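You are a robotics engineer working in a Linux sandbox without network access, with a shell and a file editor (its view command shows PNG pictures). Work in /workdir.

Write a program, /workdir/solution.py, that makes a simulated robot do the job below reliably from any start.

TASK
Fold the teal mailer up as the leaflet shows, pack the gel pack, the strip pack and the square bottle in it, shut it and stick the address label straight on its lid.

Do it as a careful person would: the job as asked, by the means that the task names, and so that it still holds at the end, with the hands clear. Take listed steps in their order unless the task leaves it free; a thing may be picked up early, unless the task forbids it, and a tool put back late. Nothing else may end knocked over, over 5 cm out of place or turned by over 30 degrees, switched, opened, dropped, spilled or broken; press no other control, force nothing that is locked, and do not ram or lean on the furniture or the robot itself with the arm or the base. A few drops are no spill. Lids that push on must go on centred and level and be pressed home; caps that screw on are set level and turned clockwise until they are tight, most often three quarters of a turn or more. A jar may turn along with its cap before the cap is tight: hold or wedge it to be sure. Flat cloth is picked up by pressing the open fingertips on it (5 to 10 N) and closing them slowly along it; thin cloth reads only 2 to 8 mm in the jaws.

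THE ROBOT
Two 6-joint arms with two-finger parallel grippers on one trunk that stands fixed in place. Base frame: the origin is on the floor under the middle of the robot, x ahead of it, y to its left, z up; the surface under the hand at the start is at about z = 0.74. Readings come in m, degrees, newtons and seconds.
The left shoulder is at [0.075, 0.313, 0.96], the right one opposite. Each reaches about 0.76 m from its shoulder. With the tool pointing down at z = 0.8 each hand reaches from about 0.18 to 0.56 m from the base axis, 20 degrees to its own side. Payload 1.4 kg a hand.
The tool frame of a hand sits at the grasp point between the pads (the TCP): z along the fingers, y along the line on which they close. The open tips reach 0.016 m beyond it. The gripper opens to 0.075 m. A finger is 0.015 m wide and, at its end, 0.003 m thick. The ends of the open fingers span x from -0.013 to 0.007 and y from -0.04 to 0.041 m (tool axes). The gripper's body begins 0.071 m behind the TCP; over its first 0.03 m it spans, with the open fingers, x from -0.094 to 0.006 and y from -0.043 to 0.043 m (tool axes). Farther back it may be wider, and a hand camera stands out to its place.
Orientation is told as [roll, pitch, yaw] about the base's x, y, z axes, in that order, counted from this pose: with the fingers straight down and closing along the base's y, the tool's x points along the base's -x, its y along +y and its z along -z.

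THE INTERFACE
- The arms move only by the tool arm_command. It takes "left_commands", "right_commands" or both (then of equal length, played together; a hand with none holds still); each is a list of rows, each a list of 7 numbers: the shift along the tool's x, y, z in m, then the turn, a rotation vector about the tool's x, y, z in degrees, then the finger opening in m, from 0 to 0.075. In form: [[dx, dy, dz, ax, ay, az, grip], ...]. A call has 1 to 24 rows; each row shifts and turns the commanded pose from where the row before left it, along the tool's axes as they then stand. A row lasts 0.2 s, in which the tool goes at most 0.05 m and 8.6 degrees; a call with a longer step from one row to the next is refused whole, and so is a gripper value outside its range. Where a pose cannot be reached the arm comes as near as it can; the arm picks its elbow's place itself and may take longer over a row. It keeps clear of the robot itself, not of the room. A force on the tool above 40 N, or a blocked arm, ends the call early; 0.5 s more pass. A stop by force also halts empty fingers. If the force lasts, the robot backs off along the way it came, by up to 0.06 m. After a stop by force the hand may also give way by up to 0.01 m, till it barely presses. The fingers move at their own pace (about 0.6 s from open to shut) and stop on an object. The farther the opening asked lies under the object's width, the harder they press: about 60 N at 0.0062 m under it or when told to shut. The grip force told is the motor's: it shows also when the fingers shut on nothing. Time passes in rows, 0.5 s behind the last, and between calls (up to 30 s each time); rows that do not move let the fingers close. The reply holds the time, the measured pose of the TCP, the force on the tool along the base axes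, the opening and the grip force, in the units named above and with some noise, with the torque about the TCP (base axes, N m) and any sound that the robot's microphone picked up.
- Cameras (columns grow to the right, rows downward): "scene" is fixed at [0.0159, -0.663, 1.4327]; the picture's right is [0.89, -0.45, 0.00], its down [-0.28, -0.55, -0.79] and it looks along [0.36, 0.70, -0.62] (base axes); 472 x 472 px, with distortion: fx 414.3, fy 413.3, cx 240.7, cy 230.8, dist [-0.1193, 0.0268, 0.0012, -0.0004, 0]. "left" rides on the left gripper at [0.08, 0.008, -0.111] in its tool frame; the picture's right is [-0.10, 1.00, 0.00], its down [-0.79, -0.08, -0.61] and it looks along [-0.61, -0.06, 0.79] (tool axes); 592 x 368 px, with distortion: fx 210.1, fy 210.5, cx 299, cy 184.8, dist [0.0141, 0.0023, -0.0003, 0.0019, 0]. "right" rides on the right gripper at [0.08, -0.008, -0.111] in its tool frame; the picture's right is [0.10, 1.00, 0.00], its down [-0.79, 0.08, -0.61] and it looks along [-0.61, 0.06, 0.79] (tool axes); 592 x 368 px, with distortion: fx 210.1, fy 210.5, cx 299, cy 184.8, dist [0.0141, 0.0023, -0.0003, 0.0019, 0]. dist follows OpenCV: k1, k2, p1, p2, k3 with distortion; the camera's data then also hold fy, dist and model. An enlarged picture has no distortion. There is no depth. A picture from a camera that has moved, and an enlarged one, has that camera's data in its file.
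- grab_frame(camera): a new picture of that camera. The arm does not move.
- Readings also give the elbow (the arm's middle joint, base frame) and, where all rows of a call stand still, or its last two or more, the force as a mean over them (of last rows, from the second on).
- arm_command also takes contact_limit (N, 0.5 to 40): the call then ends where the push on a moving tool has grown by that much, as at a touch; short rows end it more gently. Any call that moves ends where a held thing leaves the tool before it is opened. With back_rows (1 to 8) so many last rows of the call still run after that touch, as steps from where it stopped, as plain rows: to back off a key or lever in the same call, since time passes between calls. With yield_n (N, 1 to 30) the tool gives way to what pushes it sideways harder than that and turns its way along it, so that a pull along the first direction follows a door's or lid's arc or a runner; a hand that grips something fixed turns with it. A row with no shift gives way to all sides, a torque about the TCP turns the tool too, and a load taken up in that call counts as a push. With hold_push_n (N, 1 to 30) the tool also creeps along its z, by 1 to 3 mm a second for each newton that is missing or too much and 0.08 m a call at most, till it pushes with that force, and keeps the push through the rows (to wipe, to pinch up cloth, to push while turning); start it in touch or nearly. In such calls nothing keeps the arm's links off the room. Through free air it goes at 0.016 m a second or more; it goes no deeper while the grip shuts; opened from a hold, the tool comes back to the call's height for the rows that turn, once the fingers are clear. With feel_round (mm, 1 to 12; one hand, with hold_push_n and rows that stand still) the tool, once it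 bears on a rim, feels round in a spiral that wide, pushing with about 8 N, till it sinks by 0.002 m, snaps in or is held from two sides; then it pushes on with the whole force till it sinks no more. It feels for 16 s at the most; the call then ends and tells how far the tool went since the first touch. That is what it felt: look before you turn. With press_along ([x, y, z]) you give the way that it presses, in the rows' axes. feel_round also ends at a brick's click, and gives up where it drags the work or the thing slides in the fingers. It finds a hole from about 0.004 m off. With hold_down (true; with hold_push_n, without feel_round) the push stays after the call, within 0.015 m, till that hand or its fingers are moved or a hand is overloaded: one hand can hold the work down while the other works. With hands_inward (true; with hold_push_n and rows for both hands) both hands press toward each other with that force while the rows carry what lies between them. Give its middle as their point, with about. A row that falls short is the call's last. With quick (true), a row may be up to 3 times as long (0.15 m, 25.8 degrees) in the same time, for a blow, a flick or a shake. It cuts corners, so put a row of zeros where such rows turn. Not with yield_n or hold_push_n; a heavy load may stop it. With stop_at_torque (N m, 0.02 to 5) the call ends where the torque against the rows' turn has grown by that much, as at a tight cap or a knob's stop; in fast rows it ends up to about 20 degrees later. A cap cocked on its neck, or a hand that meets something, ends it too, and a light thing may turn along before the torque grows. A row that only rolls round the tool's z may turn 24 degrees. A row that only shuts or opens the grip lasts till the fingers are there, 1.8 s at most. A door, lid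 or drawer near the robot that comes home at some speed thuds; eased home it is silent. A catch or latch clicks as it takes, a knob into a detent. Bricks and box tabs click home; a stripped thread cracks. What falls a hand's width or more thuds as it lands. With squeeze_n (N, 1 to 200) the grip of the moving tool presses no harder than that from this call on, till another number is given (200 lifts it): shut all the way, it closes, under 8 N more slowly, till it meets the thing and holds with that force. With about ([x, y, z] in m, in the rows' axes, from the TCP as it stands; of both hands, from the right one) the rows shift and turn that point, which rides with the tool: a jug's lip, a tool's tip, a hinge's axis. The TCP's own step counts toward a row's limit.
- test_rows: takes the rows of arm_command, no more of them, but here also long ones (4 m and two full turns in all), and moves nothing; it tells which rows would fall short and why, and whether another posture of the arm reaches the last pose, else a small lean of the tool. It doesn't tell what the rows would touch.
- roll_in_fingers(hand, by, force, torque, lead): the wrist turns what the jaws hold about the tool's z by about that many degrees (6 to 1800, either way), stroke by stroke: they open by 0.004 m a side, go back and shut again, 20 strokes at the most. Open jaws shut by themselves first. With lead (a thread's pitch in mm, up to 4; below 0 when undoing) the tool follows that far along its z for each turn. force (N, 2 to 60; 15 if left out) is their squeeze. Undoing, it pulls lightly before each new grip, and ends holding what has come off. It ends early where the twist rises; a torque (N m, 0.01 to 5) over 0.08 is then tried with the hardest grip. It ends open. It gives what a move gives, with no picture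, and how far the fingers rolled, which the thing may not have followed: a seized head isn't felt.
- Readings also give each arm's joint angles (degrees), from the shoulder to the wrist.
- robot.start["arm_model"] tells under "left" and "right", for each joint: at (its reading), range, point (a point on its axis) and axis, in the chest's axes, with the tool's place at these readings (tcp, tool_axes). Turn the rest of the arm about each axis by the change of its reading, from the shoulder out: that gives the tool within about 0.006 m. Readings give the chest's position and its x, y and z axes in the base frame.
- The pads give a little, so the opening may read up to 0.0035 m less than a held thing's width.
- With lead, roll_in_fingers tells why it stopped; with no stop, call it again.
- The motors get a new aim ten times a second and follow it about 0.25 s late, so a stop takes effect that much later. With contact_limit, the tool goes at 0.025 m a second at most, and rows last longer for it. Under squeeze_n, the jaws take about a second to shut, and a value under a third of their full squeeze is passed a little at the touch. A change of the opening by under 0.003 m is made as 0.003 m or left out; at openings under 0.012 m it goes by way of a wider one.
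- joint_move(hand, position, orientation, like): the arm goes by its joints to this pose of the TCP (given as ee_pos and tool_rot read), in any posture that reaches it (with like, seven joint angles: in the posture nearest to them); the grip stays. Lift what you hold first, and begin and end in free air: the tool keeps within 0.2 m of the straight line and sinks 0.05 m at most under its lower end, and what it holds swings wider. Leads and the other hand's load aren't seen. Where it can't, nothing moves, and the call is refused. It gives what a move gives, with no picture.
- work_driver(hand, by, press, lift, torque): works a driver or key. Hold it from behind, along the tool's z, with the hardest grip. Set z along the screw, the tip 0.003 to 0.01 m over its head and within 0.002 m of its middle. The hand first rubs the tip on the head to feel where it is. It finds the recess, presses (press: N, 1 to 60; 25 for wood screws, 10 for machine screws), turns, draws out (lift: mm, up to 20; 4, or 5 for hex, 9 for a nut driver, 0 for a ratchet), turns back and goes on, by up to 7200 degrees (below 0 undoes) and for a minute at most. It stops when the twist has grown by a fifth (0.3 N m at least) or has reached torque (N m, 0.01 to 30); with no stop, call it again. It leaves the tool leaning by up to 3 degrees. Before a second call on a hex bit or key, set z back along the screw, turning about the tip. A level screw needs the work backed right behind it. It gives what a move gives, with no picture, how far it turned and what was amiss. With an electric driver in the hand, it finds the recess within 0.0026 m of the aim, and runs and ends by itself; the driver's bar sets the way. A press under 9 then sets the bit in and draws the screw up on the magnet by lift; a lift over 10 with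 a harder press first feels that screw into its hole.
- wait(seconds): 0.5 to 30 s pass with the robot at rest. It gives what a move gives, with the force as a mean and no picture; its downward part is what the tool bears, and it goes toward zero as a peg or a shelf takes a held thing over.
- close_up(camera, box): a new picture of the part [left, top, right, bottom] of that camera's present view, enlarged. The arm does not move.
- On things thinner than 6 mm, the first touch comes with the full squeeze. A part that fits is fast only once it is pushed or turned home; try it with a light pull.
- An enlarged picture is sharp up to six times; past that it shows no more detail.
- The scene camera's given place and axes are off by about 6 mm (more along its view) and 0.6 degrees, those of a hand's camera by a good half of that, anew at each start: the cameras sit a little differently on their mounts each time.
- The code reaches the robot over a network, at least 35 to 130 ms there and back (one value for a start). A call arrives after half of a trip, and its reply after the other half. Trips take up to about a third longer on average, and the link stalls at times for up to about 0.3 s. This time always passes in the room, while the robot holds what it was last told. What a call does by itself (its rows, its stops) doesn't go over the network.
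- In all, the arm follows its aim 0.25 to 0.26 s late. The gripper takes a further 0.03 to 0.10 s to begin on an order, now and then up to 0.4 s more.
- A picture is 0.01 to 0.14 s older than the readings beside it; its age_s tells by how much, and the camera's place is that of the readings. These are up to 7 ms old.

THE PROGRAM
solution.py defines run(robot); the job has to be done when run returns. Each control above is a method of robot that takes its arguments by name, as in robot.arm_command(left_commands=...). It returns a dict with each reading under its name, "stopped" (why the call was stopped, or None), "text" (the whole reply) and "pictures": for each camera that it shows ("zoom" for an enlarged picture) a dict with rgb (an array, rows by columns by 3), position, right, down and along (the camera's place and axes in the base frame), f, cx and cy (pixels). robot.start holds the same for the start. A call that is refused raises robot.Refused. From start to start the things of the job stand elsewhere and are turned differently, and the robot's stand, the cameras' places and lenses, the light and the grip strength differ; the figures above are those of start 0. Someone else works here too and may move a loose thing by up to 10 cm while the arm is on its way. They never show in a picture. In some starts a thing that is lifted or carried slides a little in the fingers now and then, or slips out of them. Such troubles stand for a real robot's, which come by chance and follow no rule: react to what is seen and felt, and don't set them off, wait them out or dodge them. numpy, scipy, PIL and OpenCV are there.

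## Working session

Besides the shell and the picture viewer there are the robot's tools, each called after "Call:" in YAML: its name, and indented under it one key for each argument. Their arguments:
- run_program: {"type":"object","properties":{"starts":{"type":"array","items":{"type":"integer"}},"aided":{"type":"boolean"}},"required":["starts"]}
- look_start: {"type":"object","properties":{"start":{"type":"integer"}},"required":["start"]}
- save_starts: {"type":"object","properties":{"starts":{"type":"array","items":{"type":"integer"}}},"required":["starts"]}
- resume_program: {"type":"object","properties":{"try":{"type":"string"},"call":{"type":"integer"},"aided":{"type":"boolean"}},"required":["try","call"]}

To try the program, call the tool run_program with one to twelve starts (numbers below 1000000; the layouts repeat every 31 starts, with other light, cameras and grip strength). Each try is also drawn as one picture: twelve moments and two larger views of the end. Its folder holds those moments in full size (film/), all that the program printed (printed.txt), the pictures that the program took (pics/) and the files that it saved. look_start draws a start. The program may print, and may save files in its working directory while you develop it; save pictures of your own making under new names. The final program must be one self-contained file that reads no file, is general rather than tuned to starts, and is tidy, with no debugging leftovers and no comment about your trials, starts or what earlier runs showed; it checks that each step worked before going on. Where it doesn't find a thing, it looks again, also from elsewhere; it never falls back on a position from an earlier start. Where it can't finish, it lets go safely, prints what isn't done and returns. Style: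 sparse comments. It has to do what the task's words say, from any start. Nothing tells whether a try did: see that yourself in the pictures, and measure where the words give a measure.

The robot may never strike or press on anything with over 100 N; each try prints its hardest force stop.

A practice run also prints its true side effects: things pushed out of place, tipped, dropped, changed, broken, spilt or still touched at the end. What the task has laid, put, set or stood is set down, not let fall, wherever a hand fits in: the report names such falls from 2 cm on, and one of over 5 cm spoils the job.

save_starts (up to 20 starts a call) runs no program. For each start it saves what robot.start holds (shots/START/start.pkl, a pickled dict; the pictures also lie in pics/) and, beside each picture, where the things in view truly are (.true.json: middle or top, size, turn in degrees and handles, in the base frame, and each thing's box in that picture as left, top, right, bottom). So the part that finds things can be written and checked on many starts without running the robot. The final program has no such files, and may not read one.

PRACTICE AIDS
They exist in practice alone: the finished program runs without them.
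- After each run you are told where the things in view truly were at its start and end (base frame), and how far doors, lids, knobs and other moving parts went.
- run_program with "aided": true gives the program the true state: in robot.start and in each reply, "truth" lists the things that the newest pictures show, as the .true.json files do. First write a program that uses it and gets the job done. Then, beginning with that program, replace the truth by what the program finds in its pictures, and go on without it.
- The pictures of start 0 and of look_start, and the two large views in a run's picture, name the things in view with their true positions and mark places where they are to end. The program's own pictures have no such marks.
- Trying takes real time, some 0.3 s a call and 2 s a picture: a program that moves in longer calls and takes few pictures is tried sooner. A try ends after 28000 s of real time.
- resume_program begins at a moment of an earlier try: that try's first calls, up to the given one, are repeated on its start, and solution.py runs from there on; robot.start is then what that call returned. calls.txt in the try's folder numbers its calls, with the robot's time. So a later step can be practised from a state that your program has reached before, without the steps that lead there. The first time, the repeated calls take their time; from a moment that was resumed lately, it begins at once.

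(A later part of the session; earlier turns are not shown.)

```bash
cd /workdir; ls; wc -l src/*.py dev/*.py; cat src/a_geom.py src/b_arm.py
```

```text
dev
exp
pics
runs
shots
solution.py
src
start0
   84 src/a_geom.py
  176 src/b_arm.py
   75 src/c_model.py
   83 src/c_room.py
  276 src/d_sight.py
   46 src/e_job.py
    7 dev/build.py
   68 dev/calib.py
   36 dev/calib2.py
   80 dev/devtools.py
   20 dev/geom.py
    9 dev/lib.py
   13 dev/mont.py
   16 dev/rect.py
   13 dev/summ.py
   20 dev/sysid.py
   16 dev/sysid2.py
   24 dev/sysid3.py
   18 dev/t.py
   24 dev/tips.py
   11 dev/top.py
 1115 total
"""Folds the teal mailer, packs it, shuts it and labels it. Lengths in mm, angles in degrees."""
import cv2
import numpy as np
from scipy.optimize import least_squares
from scipy.spatial import ConvexHull
from scipy.spatial.transform import Rotation

X, Y, Z = np.eye(3)
DOWN = np.diag([-1.0, 1.0, -1.0])
TABLE = 740.0


class Failure(Exception):
    pass


# ---------------------------------------------------------------- geometry

def vec(*a):
    return np.array(a, float)


def unit(v):
    v = np.asarray(v, float)
    return v / np.maximum(np.linalg.norm(v, axis=-1, keepdims=True), 1e-12)


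def sin(a):
    return np.sin(np.radians(a))


def cos(a):
    return np.cos(np.radians(a))


def bearing(v):
    return float(np.degrees(np.arctan2(v[1], v[0])))


def wrap(a, period=360.0):
    return (a + period / 2) % period - period / 2


def turn(rotvec):
    return cv2.Rodrigues(np.radians(np.asarray(rotvec, float)))[0]


def rotvec(R):
    return Rotation.from_matrix(R[:3, :3]).as_rotvec(degrees=True)


def pose(p=(0, 0, 0), R=None):
    T = np.eye(4)
    T[:3, 3] = p
    if R is not None:
        T[:3, :3] = R[:3, :3]
    return T


def inv(T):
    return pose(-T[:3, :3].T @ T[:3, 3], T[:3, :3].T)


def apply(T, points):
    return np.asarray(points, float) @ T[:3, :3].T + T[:3, 3]


def about(point, rv):
    R = turn(rv)
    return pose(point - R @ point, R)


def flat(x, y, yaw, z=TABLE):
    return pose((x, y, z), turn(Z * yaw))


def shifted(T, d):
    return pose(T[:3, 3] + d, T)


def blend(A, B, t):
    return pose(A[:3, 3] + t * (B[:3, 3] - A[:3, 3]), A[:3, :3] @ turn(t * rotvec(inv(A) @ B)))


# ---------------------------------------------------------------- arms

WRIST = vec(-44.0, 0, -166.3)
TIP = vec(0, 0, 16.0)
UPPER, FORE, FORE_RISE, DROP = 264.0, np.hypot(245, 60), bearing((245, 60)), 74.0
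LOW = vec(-140, -88, 20, -88, -88, -118)
HIGH = vec(140, 118, 175, 88, 88, 118)
STIFFNESS = vec(80, 80, 80, 10, 11, 10) * np.radians(1000)
FRICTION = vec(0.24, 0.54, 0.45, 0.31, 0.37, 0.33)
SIDE = {'left': 1, 'right': -1}


def forward(side, q):
    """Pose of the fingertips for joint angles q."""
    pitch, rise = q[1] + q[2] + q[3] - 180, 90 + FORE_RISE - q[1] - q[2]
    r = 20 + UPPER * sin(q[1]) + FORE * cos(rise) - DROP * sin(pitch)
    z = 960 + UPPER * cos(q[1]) + FORE * sin(rise) - DROP * cos(pitch)
    R = turn(Z * q[0]) @ turn(Y * pitch) @ turn(X * q[4]) @ turn(Z * q[5]) @ DOWN
    return pose(vec(60 + r * cos(q[0]), 300 * side + r * sin(q[0]), z) + R @ (TIP - WRIST), R)


def inverse(side, T):
    """Joint angles for a fingertip pose, and the room left to the nearest limit."""
    w = apply(T, WRIST - TIP) - (60, 300 * side, 960)
    swing = bearing(w)
    R = turn(-Z * swing) @ T[:3, :3] @ DOWN
    pitch = bearing((R[2, 2], R[0, 2]))
    lean = -np.degrees(np.arcsin(np.clip(R[1, 2], -1, 1)))
    r, z = np.hypot(w[0], w[1]) - 20 + DROP * sin(pitch), w[2] + DROP * cos(pitch)
    d = np.hypot(r, z)
    up = bearing((r, z)) + np.degrees(np.arccos(min(1, (UPPER ** 2 + d * d - FORE ** 2) / (2 * UPPER * d))))
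    rise = bearing((r - UPPER * cos(up), z - UPPER * sin(up)))
    q = vec(swing, 90 - up, FORE_RISE + up - rise, pitch + 90 - FORE_RISE + rise, lean, bearing((R[1, 1], R[1, 0])))
    return q, min((q - LOW).min(), (HIGH - q).min()) + min(0, UPPER + FORE - d)


def levers(side, q):
    """The torque on each joint for a unit push of the fingertips along x, y and z."""
    return np.array([forward(side, q + d)[:3, 3] - forward(side, q)[:3, 3] for d in np.eye(6) / 100]) * np.degrees(100)


class Aim:
    """A waypoint: the pose of the fingertips, their opening and the force with which they push."""

    def __init__(self, T, grip=None, push=(0, 0, 0)):
        self.T, self.grip, self.push = T, grip, np.array(push, float)


class Arm:
    """One arm. Its poses are those of the point between the fingertips."""

    def __init__(self, name, reading):
        self.name, self.side = name, SIDE[name]
        self.bias, self.slack = np.zeros(6), np.zeros(6)
        self.note(reading)
        self.grip = min(75.0, self.width)
        self.restart(self.read)

    def note(self, reading):
        R = Rotation.from_euler('xyz', reading[self.name + '_tool_rot'], degrees=True).as_matrix() @ DOWN
        self.read = pose(np.array(reading[self.name + '_ee_pos']) * 1000, R) @ pose(TIP)
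        self.width = reading[self.name + '_grip_width'] * 1000

    def restart(self, T):
        self.sent, self.wanted, self.push = T, T, np.zeros(3)

    def to_true(self, T, bias=None):
        q = inverse(self.side, T)[0]
        return forward(self.side, q + (self.bias if bias is None else bias)) @ inv(forward(self.side, q)) @ T

    def to_read(self, T):
        return self.to_true(T, -self.bias)

    def room(self, T):
        return inverse(self.side, self.to_read(T))[1]

    @property
    def at(self):
        return self.to_true(self.read)

    @property
    def goal(self):
        return self.to_true(self.wanted)

    @property
    def force(self):
        """The push of the fingertips, from how far the soft joints have given."""
        q = inverse(self.side, self.read)[0]
        given = inverse(self.side, self.sent)[0] - q
        A = levers(self.side, q) / (STIFFNESS * FRICTION)[:, None]
        return np.linalg.lstsq(A, given / FRICTION, rcond=None)[0]

    def commands(self, stations):
        """Poses to command so that the joints, with their give and friction, pass through these stations."""
        last, out = inverse(self.side, self.read)[0], []
        for T, grip, push in stations:
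            q, room = inverse(self.side, T)
            if room < -1:
                raise Failure(f'the {self.name} arm cannot reach far enough')
            self.slack, last = np.clip(self.slack + (q - last) / 0.25, -1, 1), q
            give = levers(self.side, q) @ push / STIFFNESS if push.any() else 0
            out.append((forward(self.side, np.clip(q + FRICTION * self.slack + give, LOW, HIGH)), grip))
        return out


def row(A, B, grip):
    step = pose(TIP) @ inv(A) @ B @ pose(-TIP)
    return [*map(float, step[:3, 3] / 1000), *map(float, rotvec(step)), float(np.clip(grip, 0, 75)) / 1000]


def rows_needed(A, B, speed, spin):
    step = row(A, B, 0)
    return max(np.linalg.norm(step[:3]) * 5000 / speed, np.linalg.norm(step[3:6]) * 5 / spin)


class Body:
    """Sends fingertip paths of one or both arms to the robot."""

    def __init__(self, robot):
        self.robot = robot
        self.left, self.right = Arm('left', robot.start), Arm('right', robot.start)

    def note(self, reply):
        self.left.note(reply)
        self.right.note(reply)
        return reply

    def move(self, paths, speed=150, spin=32, rest=0, **options):
        """paths: arm -> list of poses or aims; the lists are played in step."""
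        stations = {arm: [(arm.wanted, arm.grip, arm.push)] for arm in paths}
        for k in range(max(map(len, paths.values()))):
            legs, n = {}, 1
            for arm, path in paths.items():
                A, g, f = stations[arm][-1]
                aim = path[min(k, len(path) - 1)]
                aim = aim if isinstance(aim, Aim) else Aim(aim)
                B = arm.to_read(aim.T)
                n = max(n, rows_needed(A, B, speed, spin), np.linalg.norm(aim.push - f) / 3)
                legs[arm] = A, B, g, g if aim.grip is None else aim.grip, f, aim.push
            n = int(np.ceil(n - 1e-6))
            for arm, (A, B, g, h, f, e) in legs.items():
                stations[arm] += [(blend(A, B, t), g + (h - g) * t, f + (e - f) * t) for t in np.arange(1, n + 1) / n]
        tracks = {arm: [(arm.sent, arm.grip)] + arm.commands(s[1:] + s[-1:] * rest) for arm, s in stations.items()}
        rows = {arm: [] for arm in paths}
        for i in range(1, len(next(iter(tracks.values())))):
            n = int(max(rows_needed(t[i - 1][0], t[i][0], 240, 42) for t in tracks.values())) + 1
            for arm, t in tracks.items():
                steps = [blend(t[i - 1][0], t[i][0], j / n) for j in range(n + 1)]
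                rows[arm] += [row(A, B, t[i][1]) for A, B in zip(steps, steps[1:])]
        for arm in paths:
            arm.sent, (arm.wanted, arm.grip, arm.push) = tracks[arm][-1][0], stations[arm][-1]
        for i in range(0, len(rows[arm]), 24):
            part = {arm.name + '_commands': r[i:i + 24] for arm, r in rows.items()}
            reply = self.note(self.robot.arm_command(**part, **options))
            if reply['stopped']:
                for arm in paths:
                    arm.restart(arm.read)
                break
            if 'out of reach' in reply['text']:
                raise Failure('a hand cannot reach far enough')
        return reply

    def jump(self, arm, T):
        """A move by the joints, which also renews the commanded pose."""
        goal = arm.to_read(T)
        angles = Rotation.from_matrix(goal[:3, :3] @ DOWN).as_euler('xyz', degrees=True)
        try:
            reply = self.robot.joint_move(hand=arm.name, position=(apply(goal, -TIP) / 1000).tolist(),
                                          orientation=angles.tolist())
        except self.robot.Refused:
            return False
        self.note(reply)
        arm.restart(arm.read if reply['stopped'] else goal)
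        return not reply['stopped']
```

```bash
cd /workdir; cat src/c_model.py src/c_room.py src/e_job.py
```

```text
# ---------------------------------------------------------------- the mailer
# Its frame: origin under the middle of the floor, x to the right, y toward the lid.

HALF = 1.5


def mirrored(half):
    return half + [(-x, y) for x, y in half[::-1]]


def die_cut():
    """name -> (parent, point on the crease, outward direction, outline) in the flat blank."""
    ear = [(95, 56.8), (139.5, 56.8), (143.3, 61), (143.3, 93), (119, 107.3), (95, 109)]
    wing = [(87, 114.3), (92, 114.7), (100, 117.3), (110, 124.5), (120, 135), (128.5, 146.5), (135, 157),
            (135, 191.7), (87, 208.8)]
    flap = [(81.8, 216), (81.8, 246), (80, 254.5), (75.4, 260.7), (69.2, 265), (61, 267)]
    panels = {'floor': (None, (0, 0), (0, 0), mirrored([(98.3, -54), (98.3, 54)])),
              'front': ('floor', (0, -54), (0, -1), mirrored([(95, -111.3), (95, -54)])),
              'back': ('floor', (0, 54), (0, 1), mirrored([(95, 54), (95, 112)])),
              'lid': ('back', (0, 112), (0, 1), mirrored([(87, 112), (87, 216)])),
              'flap': ('lid', (0, 216), (0, 1), mirrored(flap))}
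    for s in (1, -1):
        parts = {'front ear': ('front', 95, [(x, -y) for x, y in ear[::-1]]),
                 'back ear': ('back', 95, ear),
                 'wing': ('lid', 87, wing),
                 'outer': ('floor', 98.3, [(98.3, -55), (156.3, -55), (156.3, 55), (98.3, 55)]),
                 'top': (('outer', s), 156.3, [(156.3, -51), (163, -50.7), (163, 50.7), (156.3, 51)]),
                 'inner': (('top', s), 163, [(163, -50.7), (218.1, -48.4), (218.1, 48.4), (163, 50.7)])}
        for name, (parent, at, outline) in parts.items():
            panels[name, s] = parent, (s * at, 0), (s, 0), [(s * x, y) for x, y in outline[::s]]
    return {name: (parent, vec(*at, HALF), vec(*out, 0), np.array([(*p, HALF) for p in outline]))
            for name, (parent, at, out, outline) in panels.items()}


PANELS = die_cut()
NAMES = list(PANELS)
CREASES = NAMES[1:]


def frames(angles):
    """Where the folds take each panel, in the mailer's frame."""
    out = {'floor': np.eye(4)}
    for name in CREASES:
        parent, at, outward, _ = PANELS[name]
        out[name] = out[parent] @ about(at, vec(outward[1], -outward[0], 0) * angles.get(name, 0))
    return out


def cut_edges(step=4.0):
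    """Points along the cut edges: panel index, place and outward direction."""
    found = []
    for k, (name, (_, _, _, outline)) in enumerate(PANELS.items()):
        for a, b in zip(outline, np.roll(outline, -1, 0)):
            n, d = int(np.linalg.norm(b - a) / step), unit(b - a)
            out = vec(d[1], -d[0], 0)
            for t in (np.arange(n) + 0.5) / max(n, 1):
                p = a + t * (b - a)
                joined = any(cv2.pointPolygonTest(o[3][:, :2].astype('f4'), tuple((p + out / 2)[:2]), False) >= 0
                             for o in PANELS.values())
                notch, tab = name == 'front' and abs(p[0]) < 12, abs(p[0]) > 218 and 16 < abs(p[1]) < 40
                if not (joined or notch or tab):
                    found.append((k, p, out))
    for s in (1, -1):
        for t in (1, -1):
            for y in (21, 26, 31, 36):
                found += [(0, vec(s * 88.8, t * y, HALF), s * X), (0, vec(s * 93.6, t * y, HALF), -s * X)]
            found += [(0, vec(s * 91.2, t * 16.8, HALF), t * Y), (0, vec(s * 91.2, t * 39.6, HALF), -t * Y)]
    for a in (30, 60, 90, 120, 150):
        found.append((1, vec(10.4 * cos(a), 10.4 * sin(a) - 111.3, HALF), -vec(cos(a), sin(a), 0)))
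    return [np.array(column) for column in zip(*found)]


EDGE_PANEL, EDGE_AT, EDGE_OUT = cut_edges()


def panel_points(outline, step=6.0):
    rim = [a + t * (b - a) for a, b in zip(outline, np.roll(outline, -1, 0))
           for t in np.arange(0, 1, step / np.linalg.norm(b - a))]
    low, high = outline.min(0), outline.max(0)
    inside = [(x, y, HALF) for x in np.arange(low[0] + 4, high[0], 9) for y in np.arange(low[1] + 4, high[1], 9)
              if cv2.pointPolygonTest(outline[:, :2].astype('f4'), (x, y), False) > 0]
    return np.array(rim + inside)


POINTS = {name: panel_points(panel[3]) for name, panel in PANELS.items()}


def card_points(place, folds, without=()):
    return np.vstack([apply(place @ T, POINTS[name]) for name, T in frames(folds).items() if name not in without])


# ---------------------------------------------------------------- room for the hands

def block(xs, ys, zs):
    return np.array([(x, y, z) for x in xs for y in ys for z in zs], float)


def solid(T, size, step=10.0):
    """Points that fill a cuboid."""
    return apply(T, block(*(np.linspace(-s / 2, s / 2, int(s / step) + 2) for s in size)))


def hand_parts(width):
    """The gripper as convex point sets in the fingertip frame: body, motor, camera, bracket and fingers."""
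    parts = [block((-94, 6), (-48, 48), (-117, -80)), block((-76, -12), (-32, 32), (-215, -117)),
             block((66, 100), (-22, 22), (-150, -115)), block((-20, 70), (-8, 8), (-140, -120))]
    cuts = [(0, -6, 3), (-22, -24, 8), (-45, -48, 18), (-62, -92, 27), (-80, -94, 28)]
    for s in (1, -1):
        rings = [block((x, 6), (s * width / 2, s * (width / 2 + t)), (z,)) for z, x, t in cuts]
        parts += [np.vstack(pair) for pair in zip(rings, rings[1:])]
    return parts


HULLS = [np.unique(ConvexHull(part).equations.round(6), axis=0) for part in hand_parts(0)[:8]]


def hand_distance(T, width, points):
    """How far the nearest of the points lies outside the gripper."""
    p = apply(inv(T), points)
    p = p[(abs(p - (0, 0, -105)) < (140, 110, 150)).all(1)]
    if not len(p):
        return 40.0
    finger = np.c_[p[:, 0], abs(p[:, 1]) - width / 2, p[:, 2]]
    return min(((finger if k > 3 else p) @ H[:, :3].T + H[:, 3]).max(1).min() for k, H in enumerate(HULLS))


def hand_points(T, width):
    corners = hand_parts(width)
    return apply(T, np.vstack([(p[:, None] + p[None]).reshape(-1, 3) / 2 for p in corners[:4]] + corners[4:]))


def link_points(side, T):
    """Points along the middle of the wrist and the forearm."""
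    q = inverse(side, T)[0]
    out, wrist = vec(cos(q[0]), sin(q[0]), 0), apply(T, WRIST - TIP)
    pitch = q[1] + q[2] + q[3] - 180
    knuckle = wrist + DROP * (out * sin(pitch) + Z * cos(pitch))
    elbow = vec(60, 300 * side, 960) + out * (20 + UPPER * sin(q[1])) + Z * UPPER * cos(q[1])
    return np.vstack([np.linspace(wrist, knuckle, 3), np.linspace(knuckle, elbow, 8)])


def arms_apart(side, T, width, other, other_width):
    mine, theirs = link_points(side, T), link_points(-side, other)
    return min(hand_distance(T, width, hand_points(other, other_width)),
               hand_distance(other, other_width, hand_points(T, width)),
               hand_distance(T, width, theirs) * 1.6 - 40, hand_distance(other, other_width, mine) * 1.6 - 40,
               np.linalg.norm(mine[:, None] - theirs, axis=2).min() - 90)


def fixed_room(T, width):
    """How far the gripper, but for its tips, stays from the table and from the robot's trunk."""
    local = np.vstack(hand_parts(width))
    p = apply(T, local)
    high = local[:, 2] < -30
    trunk = np.maximum(p[:, 0] - 180, np.minimum(p[:, 2] - 900, p[:, 0] - 130))
    return min((p[high, 2] - TABLE).min(), trunk.min() + 10)


# ---------------------------------------------------------------- the job

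def hand(p, yaw, lean=0.0, toward=None):
    """Fingertips at p, the sloping side of the fingers toward yaw, the tips leaning toward a bearing."""
    toward = yaw if toward is None else toward
    return pose(p, turn(vec(sin(toward), -cos(toward), 0) * lean) @ turn(Z * yaw) @ DOWN)


class Job:
    def __init__(self, robot):
        self.robot = robot
        self.body = Body(robot)
        self.left, self.right = self.body.left, self.body.right
        self.sight = Sight(robot, self.body)

    def go(self, arm, *path, **options):
        return self.body.move({arm: list(path)}, **options)

    def rest_pose(self, arm):
        return hand((300, 270 * arm.side, 940), -45 * arm.side, 25)

    def survey(self):
        arms = self.left, self.right
        self.body.move({arm: [Aim(self.rest_pose(arm), 0)] for arm in arms}, speed=200)
        shots = [self.sight.shoot(camera) for camera in ('scene', 'left', 'right')]
        log('blank', self.sight.find_blank(shots))
        for shot in shots:
            log('fit', self.sight.fit([shot], (24, 18, 12, 8, 5, 3, 3)))
        for arm in arms:
            self.calibrate(arm)

    def calibrate(self, arm):
        centre, s, tips = apply(self.sight.place, (0, 40, 0)), arm.side, False
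        ahead = bearing(centre - (60, 300 * s, 0))
        for back, height, yaw, lean, toward in ((60, 110, 0, 25, 0), (30, 70, -60, 25, -40), (10, 60, 0, 15, 0),
                                                (50, 70, 70, 25, 50)):
            p = centre + (-back * cos(ahead), -back * sin(ahead), height)
            T = hand(p, ahead + s * yaw, lean, ahead + s * toward)
            while arm.room(T) < 5:
                T = shifted(T, (-10 * cos(ahead), -10 * sin(ahead), 0))
            self.go(arm, Aim(T, 0 if tips else 75), rest=1)
            tips = tips or self.sight.see_fingertips(arm)
            log('calib', tips, self.sight.fit([self.sight.shoot(arm.name)], (14, 10, 6, 4, 3)))
        self.go(arm, Aim(self.rest_pose(arm), 0))
```

```bash
cd /workdir; cat src/d_sight.py dev/devtools.py dev/build.py dev/lib.py dev/logs.sh dev/show.sh; cat exp/e18.py
```

```text
# ---------------------------------------------------------------- seeing

def given_pose(picture):
    u, _, v = np.linalg.svd(np.array([picture['right'], picture['down'], picture['along']]).T)
    return pose(np.array(picture['position']) * 1000, u @ v)


def sample(image, uv):
    uv = np.clip(uv, -50, 5000).astype('f4')
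    grid = uv if uv.ndim == 3 else uv[None]
    out = cv2.remap(image, grid[..., 0], grid[..., 1], cv2.INTER_LINEAR, borderMode=cv2.BORDER_REPLICATE)
    return out if uv.ndim == 3 else out[0]


class Shot:
    def __init__(self, camera, picture, body):
        self.camera, self.picture = camera, picture
        self.rgb = np.asarray(picture['rgb'], 'f4')
        r, g, b = cv2.split(self.rgb)
        self.teal = g - r - np.maximum(0, b - g)
        self.light = (r + g + b) / 3
        self.card = (cv2.blur(self.teal, (3, 3)) > 0.2 * cv2.blur(g, (3, 3)) + 3).astype('f4')
        self.given = given_pose(picture)
        self.hands = {arm.name: (arm.read, arm.width) for arm in (body.left, body.right)}
        self.T = self.given

    def project(self, points, T=None):
        c = self.picture
        d = apply(inv(self.T if T is None else T), points)
        z = np.maximum(d[..., 2], 1)
        x, y = d[..., 0] / z, d[..., 1] / z
        k1, k2, p1, p2, _ = c.get('dist', [0] * 5)
        r2 = np.minimum(x * x + y * y, 3.5)
        g = 1 + k1 * r2 + k2 * r2 * r2
        return np.stack([c['f'] * (x * g + 2 * p1 * x * y + p2 * (r2 + 2 * np.minimum(x * x, 4))) + c['cx'],
                         c.get('fy', c['f']) * (y * g + p1 * (r2 + 2 * np.minimum(y * y, 4)) + 2 * p2 * x * y)
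                         + c['cy']], -1)

    def rays(self, uv):
        c = self.picture
        K = np.array([[c['f'], 0, c['cx']], [0, c.get('fy', c['f']), c['cy']], [0, 0, 1]])
        xy = cv2.undistortPoints(np.asarray(uv, float).reshape(-1, 1, 2), K, np.array(c.get('dist', [0.0] * 5)))[:, 0]
        return np.c_[xy, np.ones(len(xy))] @ self.T[:3, :3].T

    def on_level(self, uv, z):
        d = self.rays(uv)
        return self.T[:3, 3] + d * ((z - self.T[2, 3]) / d[:, 2:])

    def within(self, uv, border=4):
        h, w = self.teal.shape
        return (uv[..., 0] > border) & (uv[..., 0] < w - border) & (uv[..., 1] > border) & (uv[..., 1] < h - border)


def through_card(eye, points, placed, own):
    """Which points are hidden from the eye by another panel."""
    hidden = np.zeros(len(points), bool)
    for k, name in enumerate(NAMES):
        back = inv(placed[k])
        e, p = apply(back, eye), apply(back, points)
        t = (HALF - e[2]) / (p[:, 2] - e[2] + 1e-9)
        hit = e[:2] + t[:, None] * (p - e)[:, :2]
        corners = PANELS[name][3][:, :2]
        along = unit(np.roll(corners, -1, 0) - corners)
        normal = np.c_[along[:, 1], -along[:, 0]]
        inside = (hit @ normal.T - (corners * normal).sum(1)).max(1) < 2
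        hidden |= inside & (t > 0) & (t < 1) & (own != k)
    return hidden


class Sight:
    """Keeps one estimate of the joint offsets, the camera mounts, the mailer's place and its folds."""
    BIAS = {'left': slice(0, 6), 'right': slice(6, 12)}
    MOUNT = {'left': slice(12, 18), 'right': slice(18, 24), 'scene': slice(24, 30)}
    PLACE, FOLDS, SIZE = slice(30, 36), slice(36, 52), 52
    PLAY = vec(0.17, 0.1, 0.15, 0.2, 0.12, 0.25)

    def __init__(self, robot, body):
        self.robot, self.body = robot, body
        self.x = np.zeros(self.SIZE)
        spread = [1, 1, 1, 2, 2, 2.5] * 2 + [3, 3, 3, 0.4, 0.4, 0.4] * 2 + [7, 7, 12, 0.7, 0.7, 0.7] + [0.01] * 22
        self.P = np.diag(np.square(spread))
        self.mount = {name: inv(getattr(body, name).read) @ given_pose(robot.start['pictures'][name]) for name in SIDE}

    def place_of(self, x):
        px, py, yaw, lift, *tilt = x[self.PLACE]
        return flat(px, py, yaw, TABLE + lift) @ pose(R=turn((*tilt, 0)))

    @property
    def place(self):
        return self.place_of(self.x)

    @property
    def folds(self):
        return dict(zip(CREASES, self.x[self.FOLDS]))

    def reset(self, i, value, spread):
        self.P[i, :] = self.P[:, i] = 0
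        self.x[i], self.P[i, i] = value, spread ** 2

    def expect(self, name, angle, spread):
        self.reset(self.FOLDS.start + CREASES.index(name), angle, spread)

    def expect_place(self, T, spread):
        for k, (value, scale) in enumerate(((T[0, 3], 1), (T[1, 3], 1), (bearing(T[:, 0]), 0.5))):
            self.reset(self.PLACE.start + k, value, spread * scale)

    def camera_of(self, shot, x, play=0):
        m = x[self.MOUNT[shot.camera]]
        fix = pose(m[:3], turn(m[3:]))
        if shot.camera == 'scene':
            return shot.given @ fix
        hand = getattr(self.body, shot.camera).to_true(shot.hands[shot.camera][0], x[self.BIAS[shot.camera]] + play)
        return hand @ self.mount[shot.camera] @ fix

    def shoot(self, camera, box=None):
        if box is None:
            picture = self.robot.grab_frame(camera=camera)['pictures'][camera]
        else:
            picture = self.robot.close_up(camera=camera, box=[int(v) for v in box])['pictures']['zoom']
        shot = Shot(camera, picture, self.body)
        shot.T = self.camera_of(shot, self.x)
        return shot

    def zoom(self, camera, points, margin=8):
        """An enlarged picture around these points."""
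        whole = Shot(camera, self.robot.start['pictures'][camera], self.body)
        uv = whole.project(points, self.camera_of(whole, self.x))
        size = np.array(whole.teal.shape[::-1])
        low, high = np.clip(uv.min(0) - margin, 0, size), np.clip(uv.max(0) + margin, 0, size)
        span = size * max(((high - low) / size).max(), 0.17)
        if span[0] > 0.85 * size[0]:
            return self.shoot(camera)
        corner = np.clip((low + high - span) / 2, 0, size - span)
        return self.shoot(camera, [*corner, *(corner + span)])

    def hand_mask(self, shot, grow=5):
        mask = np.zeros(shot.teal.shape, 'u1')
        for name, (read, width) in shot.hands.items():
            T = getattr(self.body, name).to_true(read)
            for k, part in enumerate(hand_parts(width)):
                points = apply(T, part)
                if (name != shot.camera or k not in (1, 2, 3)) and apply(inv(shot.T), points)[:, 2].min() > 5:
                    cv2.fillConvexPoly(mask, cv2.convexHull(np.clip(shot.project(points), -3e3, 3e3).astype('i4')), 1)
        return cv2.dilate(mask, np.ones((grow, grow), 'u1')).astype('f4')

    def keep(self, x, P):
        self.x, self.P = x[:self.SIZE].copy(), P[:self.SIZE, :self.SIZE].copy()
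        for name in SIDE:
            getattr(self.body, name).bias = self.x[self.BIAS[name]].copy()

    def see_fingertips(self, arm):
        """Finds how the camera sits on its mount from the tips of the open fingers."""
        tips = np.array([(4.5, s * (arm.width / 2 + 1), 0) for s in (1, -1)])
        shot = self.zoom(arm.name, apply(arm.at, tips), 30)
        level = np.percentile(shot.rgb[..., 1], 70)
        dark = cv2.morphologyEx((cv2.blur(shot.rgb[..., 1], (3, 3)) < 0.6 * level).astype('u1'), cv2.MORPH_OPEN,
                                np.ones((5, 5), 'u1'))
        _, blobs = cv2.connectedComponents(dark)
        seen = []
        for tip in tips:
            end, root = shot.project(apply(arm.at, [tip, tip + (-4, np.sign(tip[1]) * 3, -28)]))
            u, v = np.clip(root, 0, np.array(dark.shape[::-1]) - 1).astype(int)
            pixels = np.argwhere(blobs == blobs[v, u])[:, ::-1]
            reach = pixels @ unit(end - root)
            seen.append(pixels[reach > reach.max() - 3].mean(0) + 2 * unit(end - root))
            if not dark[v, u] or np.linalg.norm(seen[-1] - end) > 0.085 * shot.picture['f']:
                return False

        def miss(x):
            return (shot.project(apply(arm.to_true(arm.read, x[self.BIAS[arm.name]]), tips),
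                                 self.camera_of(shot, x)) - seen).ravel() / 1.5

        J = np.array([(miss(self.x + d) - miss(self.x)) * 100 for d in np.eye(self.SIZE) / 100]).T
        S = np.linalg.inv(J @ self.P @ J.T + np.eye(4))
        if miss(self.x) @ S @ miss(self.x) > 25:
            return False
        gain = self.P @ J.T @ S
        self.keep(self.x - gain @ miss(self.x), self.P - gain @ J @ self.P)
        return True

    def find_blank(self, shots):
        """Searches the whole table for the flat blank; returns the share of it that was seen."""
        cell = 5.0
        gx, gy = np.meshgrid(np.arange(-150, 1100, cell), np.arange(-750, 750, cell), indexing='ij')
        votes, count = np.zeros(gx.shape, 'f4'), np.zeros(gx.shape, 'f4')
        for shot in shots:
            uv = shot.project(np.dstack([gx, gy, 0 * gx + TABLE]))
            bare = ((shot.rgb[..., 0] > 1.1 * shot.rgb[..., 2]) & (shot.light > 80)).astype('f4')
            vote = sample(shot.card - bare, uv) * shot.within(uv)
            votes, count = votes + vote, count + abs(vote)
        votes /= np.maximum(count, 1)
        best = 0, None
        for yaw in range(0, 360, 3):
            stencil = np.zeros((113, 113), 'f4')
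            for panel in PANELS.values():
                corners = (panel[3] @ turn(Z * yaw).T)[:, 1::-1] / cell + 56
                cv2.fillConvexPoly(stencil, np.round(corners).astype('i4'), 1)
            _, score, _, (j, i) = cv2.minMaxLoc(cv2.matchTemplate(votes, stencil / stencil.sum(), cv2.TM_CCORR))
            if score > best[0]:
                best = score, flat(gx[i + 56, 0], gy[0, j + 56], yaw)
        if best[1] is not None:
            self.expect_place(best[1], 20)
        return best[0]

    def panels_of(self, x):
        place = self.place_of(x)
        return np.array([place @ T for T in frames(dict(zip(CREASES, x[self.FOLDS]))).values()])

    def match_edges(self, shot, placed, reach):
        """Pairs visible points of the cut edges with edges in the picture."""
        eye = shot.T[:3, 3]
        T = placed[EDGE_PANEL]
        world = np.einsum('nij,nj->ni', T[:, :3, :3], EDGE_AT) + T[:, :3, 3]
        face = np.sign(((eye - world) * T[:, :3, 2]).sum(1))[:, None] * HALF
        local, world = EDGE_AT + face * Z, world + face * T[:, :3, 2]
        out = np.einsum('nij,nj->ni', T[:, :3, :3], EDGE_OUT)
        uv = shot.project(world)
        along = shot.project(world + np.cross(T[:, :3, 2], out)) - uv
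        n = unit(np.c_[along[:, 1], -along[:, 0]])
        n *= np.sign(((shot.project(world + out) - uv) * n).sum(1))[:, None]
        ok = shot.within(uv) & ~through_card(eye, world, placed, EDGE_PANEL) & (sample(shot.masked, uv) < 0.5)
        steps = np.arange(-reach, reach + 0.1, 0.5)
        line, d = uv[:, None] + n[:, None] * steps[:, None], n[:, None]
        drop = sample(shot.teal, line - d) - sample(shot.teal, line + d)
        fair = (sample(shot.card, line - 2.5 * d) > 0.5) & (sample(shot.card, line + 2.5 * d) < 0.5) \
            & (sample(shot.masked, line + 2 * d) < 0.5) & shot.within(line)
        k = (drop * fair * (1 - 0.4 * abs(steps) / reach)).argmax(1)
        peak = (drop * fair)[np.arange(len(k)), k]
        w = np.maximum(drop - peak[:, None] / 2, 0) * (abs(steps - steps[k][:, None]) < 2)
        found = uv + n * ((w * steps).sum(1) / (w.sum(1) + 1e-9))[:, None]
        shown = ok.sum()
        ok &= peak > 8
        return EDGE_PANEL[ok], local[ok], found[ok], n[ok], shown

    def fit(self, shots, reaches=(10, 7, 5, 3, 3)):
        """Fits the estimate to the pictures; returns the share of the visible outline that agrees."""
        size = self.SIZE + 6 * len(shots)
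        x = prior = np.r_[self.x, np.zeros(size - self.SIZE)]
        weight = np.diag(np.r_[np.zeros(self.SIZE), np.tile(self.PLAY, len(shots)) ** -2.0])
        weight[:self.SIZE, :self.SIZE] = np.linalg.inv(self.P)

        def cameras(x):
            return [self.camera_of(shot, x, play) for shot, play in zip(shots, x[self.SIZE:].reshape(-1, 6))]

        def misses(eyes, placed):
            out = []
            for shot, eye, (k, local, found, n, _) in zip(shots, eyes, pairs):
                world = np.einsum('nij,nj->ni', placed[k, :3, :3], local) + placed[k, :3, 3]
                out.append(((shot.project(world, eye) - found) * n).sum(1))
            return np.concatenate(out)

        for shot, eye in zip(shots, cameras(x)):
            shot.T = eye
            shot.masked = self.hand_mask(shot)
        for reach in reaches:
            eyes, placed = cameras(x), self.panels_of(x)
            for shot, eye in zip(shots, eyes):
                shot.T = eye
            pairs = [self.match_edges(shot, placed, reach) for shot in shots]
            r = misses(eyes, placed)
            J = np.array([(misses(eyes, self.panels_of(x + d)) if self.PLACE.start <= i < self.SIZE else
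                           misses(cameras(x + d), placed)) - r for i, d in enumerate(np.eye(size) / 100)]).T * 100
            step = np.zeros(size)
            for scale in (reach, reach / 2, reach / 4, reach / 5):
                w = 1 / (1 + ((r + J @ step) / scale) ** 2) / (0.6 * reach) ** 2
                H = weight + J.T @ (J * w[:, None])
                step = -np.linalg.solve(H, weight @ (x - prior) + J.T @ (w * r))
            x = x + step
        for shot, eye in zip(shots, cameras(x)):
            shot.T = eye
        share = (abs(r + J @ step) < 1.5).sum() / max(40, sum(pair[4] for pair in pairs))
        if share > 0.4:
            self.keep(x, np.linalg.inv(H))
        return share


import pickle, time, traceback
np.set_printoptions(precision=1, suppress=True, linewidth=200)
_LOG = open('log.txt', 'w')
class Spy:
    def __init__(self, robot):
        self.r = robot; self.start = robot.start; self.Refused = robot.Refused; self.n = 0; self.truth = {}; self.last = robot.start
        self.take(robot.start)
    def take(self, r):
        self.fresh = {t['name']: t for t in r.get('truth', [])}
        self.truth.update(self.fresh)
    def __getattr__(self, name):
        def call(**k):
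            self.n += 1
            r = getattr(self.r, name)(**k)
            self.take(r)
            if 'clock' in r: self.last = r
            odd = [l for l in r['text'].split('\n') if not l.startswith(('left_', 'right_', 'chest', 'clock', 'right joints', 'left joints')) and 'times; it has' not in l and 'stops so far' not in l and l.strip()]
            if (odd or r['stopped']) and name not in ('grab_frame',): log('   !', name, r['stopped'], odd)
            return r
        return call
SPY = None
def log(*a):
    a = [round(float(v), 2) if isinstance(v, (float, np.floating)) else v for v in a]
    print(f'[{SPY.n}]' if SPY else '', *a, file=_LOG, flush=True)
SHORT = {'teal mailer ' + k: v for k, v in {'front wall': 'front', 'back wall': 'back', 'lid': 'lid', 'tuck flap': 'flap'}.items()}
for _s, _n in ((1, 'right'), (-1, 'left')):
    for _k, _v in {'front ear': 'front ear', 'back ear': 'back ear', 'lid wing': 'wing', 'outer wall': 'outer', 'wall top': 'top', 'inner wall': 'inner'}.items():
        SHORT[f'teal mailer {_n} {_k}'] = (_v, _s)
def nm(n): return n if isinstance(n, str) else {'front ear': 'fe', 'back ear': 'be', 'wing': 'w', 'outer': 'o', 'top': 't', 'inner': 'i'}[n[0]] + 'LR'[n[1] > 0]
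def true_folds(fresh=True): return {SHORT[k]: t['now'] for k, t in (SPY.fresh if fresh else SPY.truth).items() if k in SHORT}
def truth_line():
    m = SPY.truth.get('teal mailer')
    if not m: return ''
    return f"{m['centre']} {m['yaw']} t{m['tilt']} " + ' '.join(f'{nm(k)}={v:.0f}' for k, v in true_folds().items() if abs(v) > .5)
def state(job, arm):
    B = inv(job.sight.place)
    return f"{arm.name[0]} at {apply(B, arm.at[:3, 3])} goal {apply(B, arm.goal[:3, 3])} F {B[:3, :3] @ arm.force} w {arm.width:.1f}"
def snap(job, tag, cams=('scene',), focus=None, arm=None):
    got = {}
    for cam in cams:
        if cam == 'scene':
            c, r = focus or ((0, 40, 40), 170)
            shot = job.sight.zoom('scene', apply(job.sight.place, vec(*c) + r * np.vstack([np.eye(3), -np.eye(3)]) * (1, 1, .6)), 0)
        else: shot = job.sight.shoot(cam)
        got.update(SPY.fresh)
        im = np.ascontiguousarray(shot.rgb[..., ::-1]).astype('u1')
        if cam != 'scene': im = np.ascontiguousarray(im[::-1, ::-1])
        cv2.imwrite(f's{SPY.n:03d}_{tag}.jpg', im)
    SPY.fresh = got
    log(tag, truth_line(), '|', state(job, arm) if arm else '')
def save(job, tag):
    d = {k: v for k, v in vars(job).items() if k not in ('robot', 'body', 'left', 'right', 'sight')}
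    pickle.dump(dict(n=SPY.n, job=d, left=vars(job.left), right=vars(job.right), x=job.sight.x, P=job.sight.P, mount=job.sight.mount,
                     pictures={c: {**p, 'rgb': np.asarray(p['rgb']).shape} for c, p in SPY.start['pictures'].items()}), open(f'state_{tag}.pkl', 'wb'))
    log('SAVED', tag)
def restore(blob):
    import base64
    d = pickle.loads(base64.b64decode(blob))
    r = SPY.wait(seconds=0.5)
    SPY.start = {**r, 'pictures': {c: {**p, 'rgb': np.zeros(p['rgb'], 'u1')} for c, p in d['pictures'].items()}}
    job = Job(SPY)
    vars(job).update(d['job']); vars(job.left).update(d['left']); vars(job.right).update(d['right'])
    job.sight.mount = d['mount']; job.sight.keep(d['x'], d['P']); job.body.note(r)
    return job
def run(robot):
    global SPY
    SPY = Spy(robot); t0 = time.time()
    try:
        experiment(restore(BLOB) if BLOB else Job(SPY))
    except Exception:
        log(traceback.format_exc()); print('EXC')
    log('real', time.time() - t0, 'cpu', time.process_time())
import os
START = int(os.getcwd().split('start')[-1]) if 'start' in os.getcwd() else 0
def ang(*names): f = true_folds(); return ','.join(f'{f[n]:.0f}' if n in f else '?' for n in names)
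def tf(name): return true_folds(False).get(name, 0)
def check(job, arm, T, width, folds=None, without=(), other=None):
    o = job.left if arm is job.right else job.right
    OT, ow = other or (o.goal, o.grip)
    return np.round([arm.room(T), fixed_room(T, width), hand_distance(T, width, card_points(job.sight.place, folds or {}, without)), arms_apart(arm.side, T, width, OT, ow)])
import sys,glob,base64,pickle
src=''.join(open(f).read() for f in sorted(glob.glob('src/*.py')))
blob=None
if len(sys.argv)>2:
    raw=open(sys.argv[2],'rb').read();blob=base64.b64encode(raw);print('resume at call',pickle.loads(raw)['n'])
open('solution.py','w').write(src+open('dev/devtools.py').read()+f'\nBLOB={blob!r}\n'+open(sys.argv[1]).read())
compile(open('solution.py').read(),'s','exec')
import glob,pickle,sys
exec(''.join(open(f).read() for f in sorted(glob.glob('/workdir/src/*.py'))))
np.set_printoptions(precision=1,suppress=True,linewidth=200)
def offline(path):
    d=pickle.load(open(path,'rb'));st=pickle.load(open('/workdir/shots/0/start.pkl','rb'))
    job=Job(type('R',(),dict(start=st)))
    vars(job).update(d['job']); vars(job.left).update(d['left']); vars(job.right).update(d['right'])
    job.sight.mount=d['mount'];job.sight.keep(d['x'],d['P']);return job
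_s=open('/workdir/dev/devtools.py').read();exec(_s[_s.index('def check('):].split('\n#')[0])
#!/bin/bash
# usage: logs.sh [grep -v pattern]; logs of the newest run
cd /workdir; n=$(ls runs | sort | tail -1 | cut -d_ -f1); date +%T
for d in runs/${n}_*; do echo "== $d"; grep -Ev "${1:-\] (calib|fit|blank) }" $d/log.txt | cut -c1-${W:-220}; done
#!/bin/bash
# usage: show.sh [start] [cols] [scale] [glob]
cd /workdir; d=$(ls -d runs/*_start${1:-*} | sort | tail -1); echo $d; date +%T; cut -c1-${W:-260} $d/log.txt
ls $d/${4:-s*}.jpg >/dev/null 2>&1 && python3 dev/mont.py pics/m.png ${2:-5} ${3:-0.65} $d/${4:-s*}.jpg
def experiment(job):
    S=job.sight;L,R=job.left,job.right;B=S.place
    def F(x,y,z): return B[:3,:3]@vec(x,y,z)
    def H(x,y,z,yaw=90,lean=0,toward=180): return B@hand((x,y,z),yaw,lean,toward)
    def grip(name,folds,s_,r,pre,flip=1):
        parent,at,out,_=PANELS[name];t=1 if 'back' in name[0] else -1
        z=turn(Z*pre)@-out; y=Z*flip
        return B@frames(folds)[name]@pose(at+out*s_+Y*t*(54+r),np.c_[np.cross(y,z),y,z])
    T=H(-20,25,3,10,35,10)
    job.go(L,L.at,shifted(L.at,(0,0,20)),Aim(shifted(T,(0,0,20)),0),T,Aim(T,0,(0,0,-16)));log(state(job,L))
    name,wall=('front ear',1),'front';eps,pre=42,-25
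    flip=1 if (B[:3,:3].T@grip(name,{name:eps},16,34,pre)[:3,0])[1]<0 else -1
    G=grip(name,{name:eps},16,34,pre,flip)
    up=G[:3,1]*np.sign(G[2,1])
    def low(d,W):
        T=shifted(G,up*W/2);tip=G[:3,3]-up*3
        h=unit(G[:3,2]*(1,1,0))
        return Aim(shifted(T,-h*d+Z*(TABLE+2-tip[2])),W)
    a=low(48,50);job.go(R,Aim(shifted(a.T,(0,0,40)),50),a,low(25,45),low(8,30),speed=60);log(ang(name,wall),state(job,R))
    job.go(R,Aim(G,12),Aim(G,0),rest=3,squeeze_n=30);log(ang(name,wall),state(job,R))
    snap(job,'a',('right',))
    f=np.zeros(3)
    for th in (10,20,30,40,50):
        job.go(R,Aim(grip(name,{name:eps,wall:th},16,34,pre,flip),0,f),speed=50);f=np.clip(R.force,-8,8);log(th,ang(name,wall),state(job,R))
    snap(job,'b',('right',))
    job.go(R,grip(name,{name:eps,wall:25},16,34,pre,flip));job.go(R,Aim(R.goal,30),rest=1)
    job.go(R,R.goal@pose((0,0,-50)),shifted(R.goal@pose((0,0,-50)),(0,0,40)));log(ang(name,wall),truth_line())
    save(job,'crank')
    def face(a,r,lean): return H(35,-54-r*cos(a)-4*sin(a),1.5+r*sin(a)-1.5*cos(a),170,lean,110)
    job.go(R,Aim(H(60,-130,70,170,35,110),0),H(35,-125,3,170,35,110))
    f=np.zeros(3)
    for a in (10,25,40,55,70,85,100,115,130,145,160,175,185):
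        job.go(R,Aim(face(a,46,35),0,turn(F(-15,0,0))@f),speed=60);f=np.clip(R.force,-14,14);log(a,ang(name,wall,('front ear',-1)),state(job,R))
    snap(job,'c',('right',))
    job.go(R,*[face(a,46,35) for a in(160,130,100,70)]);log(ang(name,wall),truth_line())
    save(job,'front')
```

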